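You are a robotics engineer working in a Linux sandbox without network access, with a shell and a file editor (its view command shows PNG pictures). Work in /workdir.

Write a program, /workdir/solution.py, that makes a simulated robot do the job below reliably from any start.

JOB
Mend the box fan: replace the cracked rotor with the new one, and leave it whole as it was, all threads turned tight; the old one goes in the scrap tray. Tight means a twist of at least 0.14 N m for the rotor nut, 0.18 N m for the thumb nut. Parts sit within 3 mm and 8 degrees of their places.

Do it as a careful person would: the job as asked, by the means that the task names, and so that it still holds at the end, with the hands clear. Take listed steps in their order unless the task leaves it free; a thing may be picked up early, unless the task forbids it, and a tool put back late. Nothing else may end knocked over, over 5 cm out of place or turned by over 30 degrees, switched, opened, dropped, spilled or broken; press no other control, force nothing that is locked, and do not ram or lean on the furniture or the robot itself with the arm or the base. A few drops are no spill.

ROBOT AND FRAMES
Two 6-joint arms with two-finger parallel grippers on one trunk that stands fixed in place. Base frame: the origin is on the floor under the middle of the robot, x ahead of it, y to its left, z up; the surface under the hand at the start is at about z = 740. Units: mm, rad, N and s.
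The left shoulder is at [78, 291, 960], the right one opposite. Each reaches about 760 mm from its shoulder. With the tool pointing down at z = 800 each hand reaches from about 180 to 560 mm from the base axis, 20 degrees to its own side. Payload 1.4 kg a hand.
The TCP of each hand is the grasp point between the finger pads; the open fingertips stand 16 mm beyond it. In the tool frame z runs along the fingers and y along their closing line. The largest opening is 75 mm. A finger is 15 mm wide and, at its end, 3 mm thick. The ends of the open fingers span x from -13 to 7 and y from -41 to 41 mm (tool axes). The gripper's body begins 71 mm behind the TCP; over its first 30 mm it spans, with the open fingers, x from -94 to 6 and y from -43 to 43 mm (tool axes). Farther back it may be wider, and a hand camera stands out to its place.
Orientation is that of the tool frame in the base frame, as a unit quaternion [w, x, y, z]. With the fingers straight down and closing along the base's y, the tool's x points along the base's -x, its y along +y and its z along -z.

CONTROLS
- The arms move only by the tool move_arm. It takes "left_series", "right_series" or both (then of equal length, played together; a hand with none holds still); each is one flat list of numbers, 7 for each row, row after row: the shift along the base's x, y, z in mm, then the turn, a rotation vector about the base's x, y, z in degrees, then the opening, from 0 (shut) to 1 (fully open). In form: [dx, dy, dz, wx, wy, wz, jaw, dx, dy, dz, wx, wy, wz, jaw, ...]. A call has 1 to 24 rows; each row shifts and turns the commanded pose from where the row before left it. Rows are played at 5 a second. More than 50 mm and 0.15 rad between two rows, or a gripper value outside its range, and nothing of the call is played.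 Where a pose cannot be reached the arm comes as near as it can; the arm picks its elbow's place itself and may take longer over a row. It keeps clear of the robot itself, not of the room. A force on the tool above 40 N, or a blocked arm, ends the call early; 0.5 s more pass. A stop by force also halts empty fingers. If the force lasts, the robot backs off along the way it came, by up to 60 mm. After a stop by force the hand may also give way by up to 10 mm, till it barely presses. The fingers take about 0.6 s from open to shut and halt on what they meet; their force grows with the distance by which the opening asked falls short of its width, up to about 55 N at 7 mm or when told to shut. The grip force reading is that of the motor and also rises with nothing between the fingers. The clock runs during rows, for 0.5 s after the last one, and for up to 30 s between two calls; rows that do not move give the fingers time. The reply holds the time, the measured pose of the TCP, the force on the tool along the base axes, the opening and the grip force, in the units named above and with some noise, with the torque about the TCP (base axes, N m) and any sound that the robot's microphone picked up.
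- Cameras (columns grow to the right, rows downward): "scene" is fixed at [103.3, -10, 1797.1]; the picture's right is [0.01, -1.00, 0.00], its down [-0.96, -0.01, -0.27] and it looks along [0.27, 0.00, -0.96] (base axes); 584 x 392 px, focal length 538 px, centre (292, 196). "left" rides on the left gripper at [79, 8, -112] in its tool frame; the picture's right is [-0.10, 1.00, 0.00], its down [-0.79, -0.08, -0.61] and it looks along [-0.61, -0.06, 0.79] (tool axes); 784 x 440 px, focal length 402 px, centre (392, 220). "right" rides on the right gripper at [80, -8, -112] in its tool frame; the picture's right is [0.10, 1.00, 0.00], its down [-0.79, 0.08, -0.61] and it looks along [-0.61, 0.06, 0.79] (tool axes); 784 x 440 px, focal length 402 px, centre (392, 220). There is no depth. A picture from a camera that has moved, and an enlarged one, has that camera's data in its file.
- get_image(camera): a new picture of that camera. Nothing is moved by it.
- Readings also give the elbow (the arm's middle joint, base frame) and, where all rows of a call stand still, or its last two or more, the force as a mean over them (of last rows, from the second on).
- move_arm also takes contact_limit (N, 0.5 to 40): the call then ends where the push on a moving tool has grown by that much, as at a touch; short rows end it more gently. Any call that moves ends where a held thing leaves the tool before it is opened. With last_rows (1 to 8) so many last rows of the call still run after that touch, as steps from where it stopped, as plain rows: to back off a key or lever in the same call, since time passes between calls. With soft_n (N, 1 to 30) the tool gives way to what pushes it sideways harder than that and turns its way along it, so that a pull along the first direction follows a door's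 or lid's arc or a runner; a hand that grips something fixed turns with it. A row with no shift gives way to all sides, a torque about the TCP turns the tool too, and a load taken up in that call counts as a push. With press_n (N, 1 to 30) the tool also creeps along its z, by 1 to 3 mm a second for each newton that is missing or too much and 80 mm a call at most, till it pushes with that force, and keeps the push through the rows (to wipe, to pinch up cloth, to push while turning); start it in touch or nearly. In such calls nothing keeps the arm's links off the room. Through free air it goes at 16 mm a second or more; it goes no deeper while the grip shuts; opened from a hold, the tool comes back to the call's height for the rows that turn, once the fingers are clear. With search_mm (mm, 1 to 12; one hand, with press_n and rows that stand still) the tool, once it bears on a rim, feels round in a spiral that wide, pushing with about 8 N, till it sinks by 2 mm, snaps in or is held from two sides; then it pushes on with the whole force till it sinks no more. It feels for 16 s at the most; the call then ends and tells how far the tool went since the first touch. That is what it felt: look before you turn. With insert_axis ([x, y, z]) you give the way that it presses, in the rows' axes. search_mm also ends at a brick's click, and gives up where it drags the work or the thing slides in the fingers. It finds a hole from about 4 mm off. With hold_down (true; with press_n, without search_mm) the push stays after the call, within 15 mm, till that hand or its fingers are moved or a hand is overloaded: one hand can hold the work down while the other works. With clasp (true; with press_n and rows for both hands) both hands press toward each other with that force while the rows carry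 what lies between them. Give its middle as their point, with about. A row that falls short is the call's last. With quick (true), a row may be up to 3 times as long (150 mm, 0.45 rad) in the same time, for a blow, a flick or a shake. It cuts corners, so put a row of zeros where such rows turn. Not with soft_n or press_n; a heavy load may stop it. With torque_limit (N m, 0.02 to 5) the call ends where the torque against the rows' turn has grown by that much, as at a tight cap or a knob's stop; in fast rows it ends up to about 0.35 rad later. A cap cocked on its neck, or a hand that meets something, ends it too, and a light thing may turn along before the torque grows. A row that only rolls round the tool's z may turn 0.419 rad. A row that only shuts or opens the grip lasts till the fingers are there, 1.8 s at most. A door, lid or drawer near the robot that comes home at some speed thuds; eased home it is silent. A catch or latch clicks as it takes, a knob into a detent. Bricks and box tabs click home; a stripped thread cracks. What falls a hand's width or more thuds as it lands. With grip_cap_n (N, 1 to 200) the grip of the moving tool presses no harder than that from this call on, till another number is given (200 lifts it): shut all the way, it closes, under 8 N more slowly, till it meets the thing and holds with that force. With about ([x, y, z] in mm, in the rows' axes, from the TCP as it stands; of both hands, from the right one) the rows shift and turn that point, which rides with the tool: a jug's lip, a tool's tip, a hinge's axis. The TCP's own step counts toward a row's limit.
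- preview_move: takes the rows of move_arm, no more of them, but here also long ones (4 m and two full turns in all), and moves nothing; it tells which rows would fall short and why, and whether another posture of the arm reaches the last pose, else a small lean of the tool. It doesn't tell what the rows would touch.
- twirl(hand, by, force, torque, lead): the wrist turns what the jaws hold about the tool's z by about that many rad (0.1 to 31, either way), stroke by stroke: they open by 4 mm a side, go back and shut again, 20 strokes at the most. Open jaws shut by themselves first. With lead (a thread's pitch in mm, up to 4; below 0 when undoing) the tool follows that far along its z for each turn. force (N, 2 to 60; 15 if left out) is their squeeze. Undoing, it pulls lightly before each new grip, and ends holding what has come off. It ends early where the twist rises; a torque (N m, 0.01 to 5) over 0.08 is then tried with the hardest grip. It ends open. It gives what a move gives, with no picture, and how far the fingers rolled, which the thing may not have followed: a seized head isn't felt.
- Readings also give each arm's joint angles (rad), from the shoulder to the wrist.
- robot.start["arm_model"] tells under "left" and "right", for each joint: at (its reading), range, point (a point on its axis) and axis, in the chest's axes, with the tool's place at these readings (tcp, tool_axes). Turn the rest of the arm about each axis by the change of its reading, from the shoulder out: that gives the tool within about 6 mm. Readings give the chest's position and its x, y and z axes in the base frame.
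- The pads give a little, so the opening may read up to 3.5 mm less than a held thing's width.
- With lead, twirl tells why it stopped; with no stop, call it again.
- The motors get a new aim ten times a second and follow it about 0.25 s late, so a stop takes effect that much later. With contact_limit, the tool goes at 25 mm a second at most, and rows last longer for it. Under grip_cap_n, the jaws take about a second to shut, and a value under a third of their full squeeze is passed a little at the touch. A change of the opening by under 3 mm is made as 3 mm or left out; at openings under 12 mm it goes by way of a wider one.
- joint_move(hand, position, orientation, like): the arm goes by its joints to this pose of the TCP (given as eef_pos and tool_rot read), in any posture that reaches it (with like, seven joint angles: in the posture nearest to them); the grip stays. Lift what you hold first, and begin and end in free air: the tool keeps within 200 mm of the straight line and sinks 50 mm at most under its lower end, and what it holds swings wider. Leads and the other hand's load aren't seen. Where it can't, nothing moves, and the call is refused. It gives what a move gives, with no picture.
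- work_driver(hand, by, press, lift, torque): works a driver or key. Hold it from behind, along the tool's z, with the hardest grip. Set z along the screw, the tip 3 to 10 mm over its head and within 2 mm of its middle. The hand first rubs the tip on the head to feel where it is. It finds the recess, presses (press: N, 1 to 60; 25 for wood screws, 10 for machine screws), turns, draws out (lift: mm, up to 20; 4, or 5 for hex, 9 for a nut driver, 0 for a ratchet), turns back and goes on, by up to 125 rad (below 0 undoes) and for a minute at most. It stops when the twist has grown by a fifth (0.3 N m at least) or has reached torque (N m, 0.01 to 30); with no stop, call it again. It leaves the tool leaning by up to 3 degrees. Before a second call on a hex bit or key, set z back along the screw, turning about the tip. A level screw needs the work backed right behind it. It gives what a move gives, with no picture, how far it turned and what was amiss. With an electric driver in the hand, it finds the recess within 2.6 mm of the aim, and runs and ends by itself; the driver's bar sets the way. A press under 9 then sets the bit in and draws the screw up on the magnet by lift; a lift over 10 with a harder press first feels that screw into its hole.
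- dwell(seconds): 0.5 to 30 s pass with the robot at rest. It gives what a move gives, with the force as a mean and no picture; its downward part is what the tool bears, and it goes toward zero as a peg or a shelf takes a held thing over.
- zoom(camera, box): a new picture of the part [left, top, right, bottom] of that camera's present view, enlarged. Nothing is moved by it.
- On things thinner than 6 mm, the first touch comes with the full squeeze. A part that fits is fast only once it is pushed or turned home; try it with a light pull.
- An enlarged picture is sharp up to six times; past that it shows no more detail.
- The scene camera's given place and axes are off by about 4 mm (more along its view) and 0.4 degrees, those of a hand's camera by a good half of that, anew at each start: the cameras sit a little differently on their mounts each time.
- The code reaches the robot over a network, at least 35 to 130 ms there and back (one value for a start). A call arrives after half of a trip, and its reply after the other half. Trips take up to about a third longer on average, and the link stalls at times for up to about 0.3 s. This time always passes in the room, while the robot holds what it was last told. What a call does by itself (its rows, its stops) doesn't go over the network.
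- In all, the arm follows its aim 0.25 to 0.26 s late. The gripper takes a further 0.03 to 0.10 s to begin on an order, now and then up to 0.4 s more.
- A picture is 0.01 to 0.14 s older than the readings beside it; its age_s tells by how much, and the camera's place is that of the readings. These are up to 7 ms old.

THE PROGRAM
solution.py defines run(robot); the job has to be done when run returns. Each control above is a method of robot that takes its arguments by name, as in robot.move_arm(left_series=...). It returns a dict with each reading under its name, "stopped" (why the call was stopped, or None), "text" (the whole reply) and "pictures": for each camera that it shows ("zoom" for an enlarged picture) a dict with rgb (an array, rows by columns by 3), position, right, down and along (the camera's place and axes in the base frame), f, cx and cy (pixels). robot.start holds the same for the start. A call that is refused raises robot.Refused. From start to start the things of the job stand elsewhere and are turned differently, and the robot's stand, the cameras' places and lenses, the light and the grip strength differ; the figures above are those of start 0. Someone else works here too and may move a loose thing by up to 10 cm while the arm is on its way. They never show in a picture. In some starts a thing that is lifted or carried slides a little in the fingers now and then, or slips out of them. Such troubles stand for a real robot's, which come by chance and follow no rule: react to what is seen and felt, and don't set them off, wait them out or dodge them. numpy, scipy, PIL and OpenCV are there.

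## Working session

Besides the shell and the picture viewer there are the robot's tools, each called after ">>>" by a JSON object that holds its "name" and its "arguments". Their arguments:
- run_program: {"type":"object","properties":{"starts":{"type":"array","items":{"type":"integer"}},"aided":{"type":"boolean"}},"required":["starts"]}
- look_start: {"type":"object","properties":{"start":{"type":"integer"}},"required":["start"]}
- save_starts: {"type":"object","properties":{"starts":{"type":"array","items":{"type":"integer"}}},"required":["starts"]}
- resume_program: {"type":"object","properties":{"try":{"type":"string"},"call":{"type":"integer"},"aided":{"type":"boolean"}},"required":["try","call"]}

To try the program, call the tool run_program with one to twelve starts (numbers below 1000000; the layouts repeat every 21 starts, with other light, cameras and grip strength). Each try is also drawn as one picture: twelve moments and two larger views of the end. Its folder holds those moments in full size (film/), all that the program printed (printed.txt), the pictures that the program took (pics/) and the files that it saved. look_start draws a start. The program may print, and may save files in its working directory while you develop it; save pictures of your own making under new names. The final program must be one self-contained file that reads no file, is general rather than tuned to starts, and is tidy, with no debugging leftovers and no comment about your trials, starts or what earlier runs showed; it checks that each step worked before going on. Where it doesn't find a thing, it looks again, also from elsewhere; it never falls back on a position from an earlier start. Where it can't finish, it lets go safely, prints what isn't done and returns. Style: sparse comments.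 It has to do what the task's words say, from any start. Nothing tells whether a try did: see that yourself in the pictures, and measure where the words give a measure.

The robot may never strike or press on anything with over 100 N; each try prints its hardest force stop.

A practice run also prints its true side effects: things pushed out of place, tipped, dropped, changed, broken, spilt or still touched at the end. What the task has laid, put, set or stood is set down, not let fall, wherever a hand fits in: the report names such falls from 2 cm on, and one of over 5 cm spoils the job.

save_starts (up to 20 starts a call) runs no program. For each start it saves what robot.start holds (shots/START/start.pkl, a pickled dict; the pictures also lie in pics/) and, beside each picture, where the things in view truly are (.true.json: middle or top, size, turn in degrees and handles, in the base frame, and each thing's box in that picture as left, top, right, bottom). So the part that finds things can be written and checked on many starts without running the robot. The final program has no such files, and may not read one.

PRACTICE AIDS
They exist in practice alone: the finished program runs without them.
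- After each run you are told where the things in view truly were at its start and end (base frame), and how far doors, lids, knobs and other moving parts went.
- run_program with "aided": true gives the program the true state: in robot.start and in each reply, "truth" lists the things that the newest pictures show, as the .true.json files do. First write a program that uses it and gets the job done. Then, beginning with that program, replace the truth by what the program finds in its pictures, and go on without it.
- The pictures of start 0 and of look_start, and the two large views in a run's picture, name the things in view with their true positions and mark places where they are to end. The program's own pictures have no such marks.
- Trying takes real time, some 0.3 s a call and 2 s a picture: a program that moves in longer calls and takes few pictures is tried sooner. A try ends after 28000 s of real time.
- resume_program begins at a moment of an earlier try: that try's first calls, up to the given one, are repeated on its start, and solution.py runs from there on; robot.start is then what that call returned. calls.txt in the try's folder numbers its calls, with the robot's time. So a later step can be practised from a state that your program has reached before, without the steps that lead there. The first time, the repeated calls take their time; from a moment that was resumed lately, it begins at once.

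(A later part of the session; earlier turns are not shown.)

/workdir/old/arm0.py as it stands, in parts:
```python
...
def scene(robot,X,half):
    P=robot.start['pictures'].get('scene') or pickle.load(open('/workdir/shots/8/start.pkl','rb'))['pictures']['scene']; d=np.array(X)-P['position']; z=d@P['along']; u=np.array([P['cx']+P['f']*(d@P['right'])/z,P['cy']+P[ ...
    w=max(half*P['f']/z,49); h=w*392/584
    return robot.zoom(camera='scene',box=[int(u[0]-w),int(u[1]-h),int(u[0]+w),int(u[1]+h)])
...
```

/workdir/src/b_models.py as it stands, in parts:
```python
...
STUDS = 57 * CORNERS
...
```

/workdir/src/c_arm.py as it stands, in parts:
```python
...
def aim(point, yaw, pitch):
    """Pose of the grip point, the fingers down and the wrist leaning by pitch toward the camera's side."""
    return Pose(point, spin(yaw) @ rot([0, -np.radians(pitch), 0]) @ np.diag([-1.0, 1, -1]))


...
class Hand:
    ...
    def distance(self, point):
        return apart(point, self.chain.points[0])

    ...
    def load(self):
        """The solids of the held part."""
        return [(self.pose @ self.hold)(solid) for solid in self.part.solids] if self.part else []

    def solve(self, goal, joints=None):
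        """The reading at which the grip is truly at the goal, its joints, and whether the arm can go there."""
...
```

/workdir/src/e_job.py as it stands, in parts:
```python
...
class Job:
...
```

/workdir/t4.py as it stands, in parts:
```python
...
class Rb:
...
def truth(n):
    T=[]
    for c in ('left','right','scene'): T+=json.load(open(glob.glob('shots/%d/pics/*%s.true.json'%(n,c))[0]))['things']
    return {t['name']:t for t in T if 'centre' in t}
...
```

```bash
cd /workdir; ls runs; ls runs/023_start0; cat t4.py t5.py reach.py
```

```text
003_start3
004_start0
005_start0
005_start10
005_start5
005_start8
006_start8
007_start8
008_start10
009_start0
009_start4
009_start8
010_start8
011_start8
012_start8
013_start8
014_start8
015_start8
016_start8
017_start8
018_start8
019_start8
020_start0
020_start4
020_start8
021_start0
021_start8
022_start0
023_start0
023_start1
023_start11
023_start15
023_start4
023_start8
calls.txt
film
film.png
log.pkl
pics
printed.txt
solution.py
state_0.pkl
state_107.pkl
state_148.pkl
state_187.pkl
state_206.pkl
state_23.pkl
state_262.pkl
state_319.pkl
state_377.pkl
state_435.pkl
state_490.pkl
state_525.pkl
state_545.pkl
state_562.pkl
state_574.pkl
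state_586.pkl
state_597.pkl
state_63.pkl
trace.txt
from dev import *
import time
class Rb:
    def __init__(s,n): s.start=pickle.load(open('shots/%d/start.pkl'%n,'rb'))
    def get_image(s,camera): return s.start
def truth(n):
    T=[]
    for c in ('left','right','scene'): T+=json.load(open(glob.glob('shots/%d/pics/*%s.true.json'%(n,c))[0]))['things']
    return {t['name']:t for t in T if 'centre' in t}
def find_fan(view,pivot):
    best=None
    for place in view.spots(GREEN,TABLE+CASE_TOP,85,(110,140),3,0.2):
        poses=[Pose(at_height(place,TABLE),spin(y)) for y in range(-90,90,10)]
        rough=align(view,fan_patches,poses,48)
        fit=Fit(view,lambda e:fan_edges(e,False),rough,spread([15,15,15],[5,5,8]),rough.t,reaches=(12,8,5,3,2,2))
        if best is None or fit.good>best.good: best=fit
    return best
if __name__=='__main__':
  ims=[]
  for n in range(int(sys.argv[1]),int(sys.argv[2])):
    r=Rb(n); T=truth(n)
    for side in ('left','right'):
        h=Hand(r,side); t=time.time(); ok=h.calibrate(); v=h.look(); v.raw=r.start['pictures'][side]['rgb']
        f=find_fan(v,h.pose.t)
        if f is None: print(n,side,ok,'none'); ims.append(v.raw); continue
        p=f.pose.nudged(np.r_[0,0,0,np.cross(f.pose.R[:,2],UP)],h.pose.t)
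        print(n,side,ok,f.good,f.visible,'%.2f'%f.share,p.t-np.array(T['box fan case']['centre'])*[1,1,0]-UP*TABLE,'yaw %.1f tilt %.1f'%(p.yaw,f.pose.tilt),'%.1fs'%(time.time()-t))
        if f.share<0.7: ims.append(overlay(v,lambda e:fan_edges(e,False),f.pose))
  if ims: save(ims[:12],cols=3,scale=0.66)
from t4 import *
ims=[]
for n in range(int(sys.argv[1]),int(sys.argv[2])):
    r=Rb(n); T=truth(n); J=Job(r); S=J.scene
    for h in J.hands: h.calibrate()
    assert any(map(S.spot_fan,J.hands))
    c=np.array(T['box fan case']['centre'])
    for h,p in zip(J.hands,(S.new_rotor,S.tray)):
        t=time.time(); v=S.look(h); v.raw=r.start['pictures'][h.side]['rgb']; t1=time.time(); ok=S.locate(v,p)
        f=S.match(v,p,[p.pose],24) if ok else None
        print(n,h.side,v.shows_fan,p.name,ok,'%.1f %.1f'%(t1-t,time.time()-t1),(S.fan.inverse()(p.pose.t)-(np.array(T[p.name]['centre'])-c)*[1,1,0],round(p.pose.yaw-S.fan.yaw,1),f and (f.good,f.visible)) if ok else (np.array(T[p.name]['centre'])-c))
        ims.append(overlay(v,p.edges,p.pose) if ok else v.raw)
save(ims[:12],cols=3,scale=0.66)
from dev import *
from v0 import *
st=pickle.load(open('shots/0/start.pkl','rb')); ch=Chain(st,'left')
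def aim(yaw,pitch): return rot(UP*np.radians(yaw))@rot([0,-np.radians(pitch),0])@np.diag([-1.,1,-1])
def ok(q,m): return m<0.5 and q[2]>0.45 and q[3]<1.47 and abs(q[5])<1.98
for z in (825,860,800,765):
  print('z',z)
  for d in (380,440,480,500,520,536,550,575):
    o=[]
    for a in (0,10,15,20,25,30,35):
        good=[]
        for sg in (1,):
            q=ch.at.copy()
            for th in range(0,140,4):
                q,m=ch.inverse(np.array([60+d,300,z]),aim(th,a),q if q[2]>0.2 else ch.at)
                if ok(q,m): good.append(th)
        o.append(f'{a}:'+(f'{good[0]}..{good[-1]}' if good else '-').ljust(9))
    print(' ',d,*o)
```

View /workdir/start0/pics/000_scene.png

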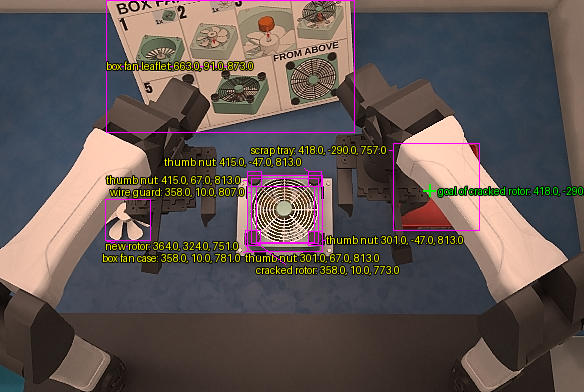

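```bash
cd /workdir; cat > t6.py <<'E'
from t4 import *
r=Rb(0); J=Job(r); h=J.hands[0]; print(h.chain.limits)
for n in range(21):
    T=truth(n); c=np.array(T['box fan case']['centre']); nr=T.get('new rotor',{}).get('centre'); tr=T.get('scrap tray',{}).get('centre')
    print(n,c[:2],[int(min(hh.distance(c+s) for hh in J.hands)) for s in STUDS],'mid',[int(hh.distance(c)) for hh in J.hands],'rotor',nr and (np.array(nr[:2]),int(h.distance(np.array(nr)))),'tray',tr and int(J.hands[1].distance(np.array(tr))))
for z in (761,794,817,840,862):
  for d in (440,480,510,530,546,570):
    o=[]
    for p in (15,20,25,30,35):
        s=''
        for y in (0,45,60,90):
            _,q,f=h.solve(aim(np.array([60+d,300,z]),y,p)); s+='%.1f/%.1f '%(q[2],q[3]) if f else '   -    '
        o.append(s)
    print(z,d,'| '.join(o))
E
python t6.py
```

```text
[[-2.58  3.02]
 [-1.54  2.06]
 [ 0.03  3.05]
 [-1.54  1.54]
 [ 0.03  3.11]
 [-2.06  2.06]]
0 [358.  10.] [424, 334, 349, 435] mid [415, 429] rotor (array([364., 324.]), 304) tray 358
1 [458. 110.] [473, 365, 420, 517] mid [440, 571] rotor (array([418., 445.]), 386) tray 470
2 [458. -90.] [527, 433, 373, 479] mid [556, 449] rotor (array([368., 110.]), 361) tray 466
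3 [408.  10.] [466, 372, 385, 477] mid [452, 466] rotor (array([481., 230.]), 426) tray 407
4 [458. -40.] [535, 442, 396, 498] mid [523, 475] rotor (array([509., 155.]), 471) tray 459
5 [408. -40.] [493, 405, 354, 452] mid [486, 434] rotor (array([416., 127.]), 395) tray 409
6 [358. -40.] [453, 371, 315, 408] mid [451, 395] rotor (array([302., 187.]), 266) tray 360
7 [458.  10.] [510, 412, 424, 520] mid [492, 504] rotor (array([327., 175.]), 294) tray 457
8 [358. -90.] [444, 359, 285, 386] mid [490, 364] rotor (array([370., 128.]), 354) tray 368
9 [358. -40.] [453, 371, 315, 408] mid [451, 395] rotor (array([394., 146.]), 367) tray 360
10 [358.  10.] [424, 334, 349, 435] mid [415, 429] rotor (array([425., 189.]), 381) tray 358
11 [458.  10.] [510, 412, 424, 520] mid [492, 504] rotor (array([610., 287.]), 549) tray 457
12 [358. 110.] [378, 274, 344, 432] mid [353, 506] rotor (array([367., 334.]), 308) tray 374
13 [358. -40.] [453, 371, 315, 408] mid [451, 395] rotor (array([364., 128.]), 349) tray 360
14 [408.  60.] [444, 343, 415, 501] mid [422, 500] rotor (array([323., 263.]), 265) tray 412
15 [458. -40.] [535, 442, 396, 498] mid [523, 475] rotor (array([523., 147.]), 487) tray 459
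16 [358. -40.] [453, 371, 315, 408] mid [451, 395] rotor (array([350., 169.]), 317) tray 360
17 [408. 110.] [425, 319, 381, 474] mid [396, 537] rotor (array([503., 279.]), 443) tray 422
18 [458. -90.] [527, 433, 373, 479] mid [556, 449] rotor (array([381.,  89.]), 383) tray 466
19 [358.  60.] [399, 302, 382, 462] mid [382, 467] rotor (array([363., 256.]), 305) tray 362
20 [458.  10.] [510, 412, 424, 520] mid [492, 504] rotor (array([487., 184.]), 442) tray 457
761 440 1.6/0.5 1.6/0.6 1.5/0.7 1.5/0.8 | 1.7/0.3 1.7/0.5 1.6/0.6 1.4/0.9 | 1.9/0.2 1.7/0.4 1.7/0.5 1.4/0.9 | 2.0/0.0 1.8/0.3 1.7/0.5 1.4/0.9 | 2.1/-0.1 1.9/0.2 1.8/0.4 1.4/0.9 
761 480 1.3/0.6 1.3/0.7 1.3/0.8 1.2/1.0 | 1.5/0.5 1.4/0.6 1.3/0.7 1.1/1.0 | 1.6/0.3 1.5/0.5 1.4/0.6 1.1/1.0 | 1.8/0.1 1.6/0.4 1.5/0.6 1.1/1.1 | 1.9/-0.0 1.7/0.3 1.5/0.5 1.1/1.1 
761 510 1.1/0.7 1.0/0.9 1.0/0.9 0.8/1.1 | 1.3/0.6 1.2/0.7 1.1/0.8 0.8/1.2 | 1.4/0.4 1.3/0.6 1.2/0.8 0.8/1.2 | 1.6/0.2 1.4/0.5 1.3/0.7 0.8/1.2 | 1.7/0.0 1.5/0.4 1.3/0.6 0.7/1.3 
761 530 0.9/0.8 0.8/1.0 0.7/1.1 0.5/1.3 | 1.1/0.6 1.0/0.8 0.9/0.9    -    | 1.3/0.5 1.1/0.7 1.0/0.8    -    | 1.5/0.3 1.3/0.5 1.1/0.8    -    | 1.6/0.1 1.4/0.4 1.2/0.7    -    
761 546 0.7/1.0 0.5/1.1    -       -    | 1.0/0.7 0.8/0.9 0.6/1.1    -    | 1.2/0.5 1.0/0.8 0.8/0.9    -    | 1.3/0.3 1.1/0.6 0.9/0.8    -    | 1.5/0.1 1.2/0.5 1.0/0.7    -    
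761 570    -       -       -       -    | 0.6/0.9    -       -       -    | 0.9/0.6 0.7/0.9    -       -    | 1.2/0.4 0.9/0.7 0.5/1.0    -    | 1.3/0.2 1.0/0.6 0.7/0.9    -    
794 440 1.6/0.6 1.5/0.7 1.5/0.8 1.4/0.9 | 1.7/0.4 1.6/0.6 1.6/0.7 1.4/1.0 | 1.8/0.3 1.7/0.5 1.6/0.6 1.4/1.0 | 1.9/0.1 1.8/0.4 1.7/0.6 1.4/1.0 | 2.1/-0.0 1.9/0.3 1.7/0.5 1.3/1.0 
794 480 1.3/0.7 1.3/0.8 1.2/0.9 1.1/1.1 | 1.5/0.6 1.4/0.7 1.3/0.8 1.1/1.1 | 1.6/0.4 1.5/0.6 1.4/0.7 1.1/1.1 | 1.7/0.2 1.6/0.5 1.4/0.7 1.1/1.1 | 1.9/0.1 1.7/0.4 1.5/0.6 1.0/1.2 
794 510 1.1/0.8 1.0/0.9 0.9/1.0 0.8/1.2 | 1.3/0.6 1.1/0.8 1.0/0.9 0.8/1.3 | 1.4/0.5 1.3/0.7 1.1/0.8 0.7/1.3 | 1.6/0.3 1.4/0.6 1.2/0.8 0.7/1.3 | 1.7/0.1 1.5/0.4 1.3/0.7 0.6/1.4 
794 530 0.8/0.9 0.7/1.1 0.6/1.2    -    | 1.1/0.7 0.9/0.9 0.8/1.0    -    | 1.3/0.5 1.1/0.8 0.9/0.9    -    | 1.4/0.4 1.2/0.6 1.0/0.8    -    | 1.6/0.2 1.3/0.5 1.1/0.8    -    
794 546 0.6/1.1    -       -       -    | 0.9/0.8 0.7/1.0 0.5/1.2    -    | 1.1/0.6 0.9/0.8 0.7/1.0    -    | 1.3/0.4 1.1/0.7 0.9/0.9    -    | 1.5/0.2 1.2/0.6 1.0/0.8    -    
794 570    -       -       -       -    | 0.5/1.0    -       -       -    | 0.9/0.7 0.6/1.0    -       -    | 1.1/0.5 0.8/0.8    -       -    | 1.3/0.3 1.0/0.7 0.7/1.0    -    
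817 440 1.5/0.7 1.5/0.8 1.5/0.8 1.4/1.0 | 1.7/0.5 1.6/0.7 1.5/0.8 1.4/1.0 | 1.8/0.4 1.7/0.6 1.6/0.7 1.4/1.0 | 1.9/0.2 1.8/0.5 1.6/0.6 1.3/1.1 | 2.0/0.1 1.8/0.4 1.7/0.6 1.3/1.1 
817 480 1.3/0.8 1.2/0.9 1.2/1.0 1.1/1.2 | 1.4/0.6 1.3/0.8 1.3/0.9 1.0/1.2 | 1.6/0.5 1.4/0.7 1.3/0.8 1.0/1.2 | 1.7/0.3 1.5/0.6 1.4/0.7 1.0/1.2 | 1.8/0.1 1.6/0.4 1.5/0.7 1.0/1.3 
817 510 1.0/0.9 0.9/1.0 0.9/1.1 0.7/1.3 | 1.2/0.7 1.1/0.9 1.0/1.0 0.7/1.3 | 1.4/0.5 1.2/0.8 1.1/0.9 0.7/1.4 | 1.5/0.4 1.3/0.6 1.2/0.8 0.6/1.4 | 1.7/0.2 1.4/0.5 1.3/0.8    -    
817 530 0.8/1.0 0.7/1.2 0.5/1.3    -    | 1.0/0.8 0.9/1.0 0.8/1.1    -    | 1.2/0.6 1.0/0.8 0.9/1.0    -    | 1.4/0.4 1.2/0.7 1.0/0.9    -    | 1.5/0.3 1.3/0.6 1.1/0.8    -    
817 546    -       -       -       -    | 0.9/0.9 0.7/1.1    -       -    | 1.1/0.7 0.9/0.9 0.7/1.1    -    | 1.3/0.5 1.0/0.8 0.8/1.0    -    | 1.4/0.3 1.2/0.6 0.9/0.9    -    
817 570    -       -       -       -    |    -       -       -       -    | 0.8/0.8    -       -       -    | 1.1/0.6 0.8/0.9    -       -    | 1.3/0.4 1.0/0.7 0.6/1.1    -    
840 440 1.5/0.7 1.5/0.8 1.4/0.9 1.3/1.1 | 1.6/0.6 1.5/0.7 1.5/0.8 1.3/1.1 | 1.8/0.5 1.6/0.6 1.6/0.8 1.3/1.1 | 1.9/0.3 1.7/0.5 1.6/0.7 1.3/1.1 | 2.0/0.2 1.8/0.4 1.7/0.7 1.3/1.2 
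840 480 1.2/0.9 1.2/1.0 1.1/1.0 1.0/1.2 | 1.4/0.7 1.3/0.9 1.2/1.0 1.0/1.2 | 1.5/0.5 1.4/0.7 1.3/0.9 1.0/1.3 | 1.7/0.4 1.5/0.6 1.4/0.8 0.9/1.3 | 1.8/0.2 1.6/0.5 1.4/0.7 0.9/1.3 
840 510 0.9/1.0 0.9/1.1 0.8/1.2 0.6/1.4 | 1.2/0.8 1.0/1.0 0.9/1.1 0.6/1.4 | 1.3/0.6 1.2/0.8 1.0/1.0    -    | 1.5/0.5 1.3/0.7 1.1/0.9    -    | 1.6/0.3 1.4/0.6 1.2/0.8    -    
840 530 0.7/1.1 0.5/1.3    -       -    | 1.0/0.9 0.8/1.1 0.7/1.2    -    | 1.2/0.7 1.0/0.9 0.8/1.1    -    | 1.4/0.5 1.1/0.8 0.9/1.0    -    | 1.5/0.3 1.3/0.6 1.0/0.9    -    
840 546    -       -       -       -    | 0.8/1.0 0.5/1.2    -       -    | 1.0/0.7 0.8/1.0 0.5/1.2    -    | 1.2/0.6 1.0/0.8 0.7/1.1    -    | 1.4/0.4 1.1/0.7 0.9/1.0    -    
840 570    -       -       -       -    |    -       -       -       -    | 0.8/0.9    -       -       -    | 1.0/0.7 0.7/1.0    -       -    | 1.2/0.5 0.9/0.8    -       -    
862 440 1.4/0.8 1.4/0.9 1.4/1.0 1.3/1.2 | 1.6/0.7 1.5/0.8 1.4/0.9 1.3/1.2 | 1.7/0.5 1.6/0.7 1.5/0.9 1.3/1.2 | 1.8/0.4 1.7/0.6 1.6/0.8 1.2/1.2 | 2.0/0.2 1.8/0.5 1.6/0.7 1.2/1.3 
862 480 1.2/0.9 1.1/1.0 1.1/1.1 0.9/1.3 | 1.3/0.8 1.2/0.9 1.1/1.0 0.9/1.3 | 1.5/0.6 1.3/0.8 1.2/1.0 0.9/1.3 | 1.6/0.5 1.5/0.7 1.3/0.9 0.9/1.4 | 1.8/0.3 1.5/0.6 1.4/0.8 0.8/1.4 
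862 510 0.9/1.1 0.8/1.2 0.7/1.3    -    | 1.1/0.9 1.0/1.0 0.9/1.2    -    | 1.3/0.7 1.1/0.9 1.0/1.1    -    | 1.4/0.5 1.2/0.8 1.1/1.0    -    | 1.6/0.4 1.4/0.7 1.2/0.9    -    
862 530 0.6/1.2    -       -       -    | 0.9/1.0 0.7/1.2 0.5/1.3    -    | 1.1/0.8 0.9/1.0 0.7/1.2    -    | 1.3/0.6 1.1/0.9 0.9/1.1    -    | 1.5/0.4 1.2/0.7 1.0/1.0    -    
862 546    -       -       -       -    | 0.7/1.1    -       -       -    | 1.0/0.8 0.7/1.1    -       -    | 1.2/0.6 0.9/0.9 0.6/1.2    -    | 1.4/0.4 1.1/0.8 0.8/1.1    -    
862 570    -       -       -       -    |    -       -       -       -    | 0.7/1.0    -       -       -    | 1.0/0.7 0.6/1.1    -       -    | 1.2/0.5 0.8/0.9    -       -    
```

```bash
cd /workdir; for s in 1 4 11 15; do echo == $s; grep -E "====|TROUBLE" runs/023_start$s/trace.txt | head -24 | cut -c1-140; done
```

```text
== 1
   0    0.0 ==== step 0 g None real 0
  23   20.6 ==== step 1 g thumb nut real 24
  62  122.6 ==== step 2 g thumb nut real 146
 103  220.1 ==== step 3 g thumb nut real 263
 144  320.2 ==== step 4 g thumb nut real 379
 147  324.7 !! TROUBLE the fan is not where it was
 154  333.5 !! TROUBLE a pose is out of reach
 162  344.2 !! TROUBLE a pose is out of reach
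 169  355.0 !! TROUBLE a pose is out of reach
 176  364.6 !! TROUBLE a pose is out of reach
 183  374.4 !! TROUBLE a pose is out of reach
== 4
   0    0.0 ==== step 0 g None real 0
  23   21.2 ==== step 1 g thumb nut real 24
  37   40.4 !! TROUBLE the fingers did not get round a thumb nut
  40   43.3 !! TROUBLE a pose is out of reach
== 11
   0    0.0 ==== step 0 g None real 0
  23   18.8 ==== step 1 g thumb nut real 21
  27   27.6 !! TROUBLE a pose is out of reach
  34   37.6 !! TROUBLE a pose is out of reach
  41   47.6 !! TROUBLE a pose is out of reach
  48   57.6 !! TROUBLE a pose is out of reach
  55   67.7 !! TROUBLE a pose is out of reach
  62   77.4 !! TROUBLE a pose is out of reach
== 15
   0    0.0 ==== step 0 g None real 0
  24   20.3 ==== step 1 g thumb nut real 23
  28   28.4 !! TROUBLE a pose is out of reach
  35   36.5 !! TROUBLE a pose is out of reach
  42   45.2 !! TROUBLE a pose is out of reach
  49   53.5 !! TROUBLE a pose is out of reach
  56   61.7 !! TROUBLE a pose is out of reach
  63   70.0 !! TROUBLE a pose is out of reach
```

```bash
cd /workdir; for s in 0 8; do awk '/==== step 6/{f=1} f&&/gauge/' runs/023_start$s/trace.txt | head -14 | cut -c1-170; done; grep -h gauge runs/023_start0/trace.txt | head -12 | cut -c1-170; python - <<'E'
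import json,glob
T=json.load(open(glob.glob('shots/0/pics/*scene.true.json')[0]))
for t in T['things']: print(t)
E
```

```text
 221  463.1   gauge 0.98 count 1.80 56/75 true (array([ 0.,  0., 53.]), -164.0, 0)
 225  480.6   gauge 2.85 count 2.78 51/75 true (array([ 0.,  0., 55.]), 122.0, 0)
 229  497.8   gauge 4.71 count 4.58 58/75 true (array([ 0.,  0., 57.]), 47.0, 0)
 233  515.3   gauge 5.0 count 6.00 52/75 true (array([ 0.,  0., 58.]), -29.0, 0)
 237  531.4   gauge 4.9 count 6.00 60/75 true (array([ 1.,  0., 58.]), 180.0, 0)
 241  547.5   gauge 4.94 count 6.00 60/75 true (array([ 1.,  0., 58.]), 33.0, 0)
 245  563.6   gauge 4.84 count 6.00 59/75 true (array([ 0.,  0., 58.]), -110.0, 0)
 249  579.5   gauge 5.15 count 6.00 62/75 true (array([ 0.,  0., 58.]), 103.0, 0)
 253  595.7   gauge 4.97 count 6.00 54/75 true (array([ 0.,  0., 58.]), -43.0, 0)
 257  612.0   gauge 4.92 count 6.00 51/75 true (array([ 0.,  0., 58.]), 171.0, 0)
 278  647.3   gauge 4.88 count 6.00 53/75 true (array([ 0.,  1., 58.]), 23.0, 0)
 282  663.3   gauge 5.05 count 6.00 49/75 true (array([ 0.,  0., 58.]), -124.0, 0)
 286  679.4   gauge 4.78 count 6.00 56/75 true (array([ 0.,  0., 58.]), 87.0, 0)
 290  696.6   gauge 5.04 count 6.00 54/75 true (array([ 1.,  1., 58.]), 7.0, 0)
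 221  458.7   gauge 0.75 count 1.80 54/75 true (array([ 0.,  0., 53.]), -164.0, 0)
 225  476.1   gauge 2.54 count 2.55 56/75 true (array([ 0.,  0., 55.]), 122.0, 0)
 229  493.3   gauge 4.29 count 4.35 54/75 true (array([ 0.,  0., 57.]), 46.0, 0)
 233  510.5   gauge 4.55 count 6.00 57/75 true (array([ 0.,  0., 58.]), -28.0, 0)
 237  527.6   gauge 4.45 count 6.00 55/75 true (array([ 0.,  0., 58.]), -105.0, 0)
 241  545.2   gauge 4.66 count 6.00 59/75 true (array([ 0.,  0., 58.]), -176.0, 0)
 245  562.6   gauge 5.2 count 6.00 63/73 true (array([ 1.,  0., 58.]), 105.0, 0)
 247  567.0   gauge 4.53 count 6.00 54/75 true (array([ 0.,  0., 58.]), -112.0, 0)
 250  578.4   gauge 4.76 count 5.73 56/75 true (array([ 0.,  1., 58.]), -43.0, 0)
 254  595.6   gauge 4.72 count 6.00 51/75 true (array([ 0.,  1., 58.]), -120.0, 0)
 258  613.1   gauge 4.61 count 6.00 54/75 true (array([ 1.,  0., 58.]), 169.0, 0)
 278  648.0   gauge 5.42 count 6.00 59/75 true (array([ 0.,  0., 58.]), 91.0, 0)
 280  652.8   gauge 4.92 count 6.00 48/75 true (array([ 0.,  1., 58.]), -124.0, 0)
 283  664.7   gauge 4.76 count 6.00 53/75 true (array([ 0.,  1., 58.]), -54.0, 0)
  38   53.5   gauge 2.08 count 1.80 41/70 true (array([57., 58., 75.]), -165.0, 0)
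  42   70.7   gauge 3.85 count 3.60 53/70 true (array([57., 57., 77.]), 120.0, 0)
  46   88.1   gauge 5.69 count 5.40 60/70 true (array([57., 57., 78.]), 44.0, 0)
  50  104.1   gauge 6.11 count 6.00 55/70 true (array([57., 57., 79.]), -105.0, 0)
  79  149.3   gauge 2.02 count 1.80 49/70 true (array([-56.,  58.,  75.]), -165.0, 0)
  83  166.6   gauge 3.9 count 3.60 53/70 true (array([-57.,  57.,  77.]), 120.0, 0)
  87  184.1   gauge 5.86 count 5.40 60/71 true (array([-57.,  57.,  78.]), 45.0, 0)
  91  200.2   gauge 6.04 count 6.00 63/70 true (array([-57.,  58.,  79.]), -103.0, 0)
 123  248.1   gauge 2.35 count 1.80 46/71 true (array([-57., -57.,  75.]), -165.0, 0)
 127  265.4   gauge 4.09 count 3.60 50/71 true (array([-57., -57.,  77.]), 119.0, 0)
 131  283.1   gauge 5.93 count 5.40 59/71 true (array([-57., -57.,  78.]), 43.0, 0)
 135  298.8   gauge 6.58 count 6.00 58/71 true (array([-56., -58.,  79.]), -105.0, 0)
{'name': 'new rotor', 'centre': [364.0, 324.0, 751.0], 'size': [114.0, 114.0, 22.0], 'yaw': -42.0, 'tilt': 0, 'foot_top_z': [740.0, 762.0], 'box': [105, 199, 150, 240]}
{'name': 'wire guard', 'centre': [358.0, 10.0, 807.0], 'size': [131.0, 131.0, 14.0], 'yaw': -90.0, 'tilt': 0, 'foot_top_z': [799.0, 814.0], 'box': [251, 178, 318, 243]}
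{'name': 'rotor nut', 'centre': [358.0, 10.0, 792.0], 'size': [27.0, 27.0, 15.0], 'yaw': -90.0, 'tilt': 0, 'foot_top_z': [784.0, 799.0]}
{'name': 'thumb nut', 'centre': [301.0, 67.0, 813.0], 'size': [25.0, 25.0, 20.0], 'yaw': -90.0, 'tilt': 0, 'foot_top_z': [803.0, 823.0], 'box': [245, 230, 260, 245]}
{'name': 'thumb nut', 'centre': [415.0, 67.0, 813.0], 'size': [25.0, 25.0, 20.0], 'yaw': -90.0, 'tilt': 0, 'foot_top_z': [803.0, 823.0], 'box': [247, 171, 261, 186]}
{'name': 'thumb nut', 'centre': [301.0, -47.0, 813.0], 'size': [25.0, 25.0, 20.0], 'yaw': -90.0, 'tilt': 0, 'foot_top_z': [803.0, 823.0], 'box': [308, 231, 322, 245]}
{'name': 'thumb nut', 'centre': [415.0, -47.0, 813.0], 'size': [25.0, 25.0, 20.0], 'yaw': -90.0, 'tilt': 0, 'foot_top_z': [803.0, 823.0], 'box': [308, 171, 321, 186]}
{'name': 'cracked rotor', 'centre': [358.0, 10.0, 773.0], 'size': [114.0, 114.0, 22.0], 'yaw': -90.0, 'tilt': 0, 'foot_top_z': [762.0, 784.0], 'box': [256, 186, 314, 242]}
{'name': 'scrap tray', 'top': [418.0, -290.0, 744.0], 'size': [160.0, 160.0], 'yaw': -90.0}
{'name': 'box fan case', 'centre': [358.0, 10.0, 781.0], 'size': [140.0, 140.0, 67.0], 'yaw': -90.0, 'tilt': 0, 'foot_top_z': [748.0, 815.0], 'box': [247, 175, 322, 251]}
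{'name': 'scrap tray', 'centre': [418.0, -290.0, 757.0], 'size': [170.0, 170.0, 35.0], 'yaw': -90.0, 'tilt': 0, 'foot_top_z': [740.0, 775.0], 'box': [393, 143, 479, 230]}
{'name': 'box fan leaflet', 'centre': [663.0, 91.0, 873.0], 'size': [420.0, 193.0, 265.0], 'yaw': -76.0, 'tilt': 0, 'foot_top_z': [740.0, 1005.0], 'box': [106, 0, 354, 132]}
```

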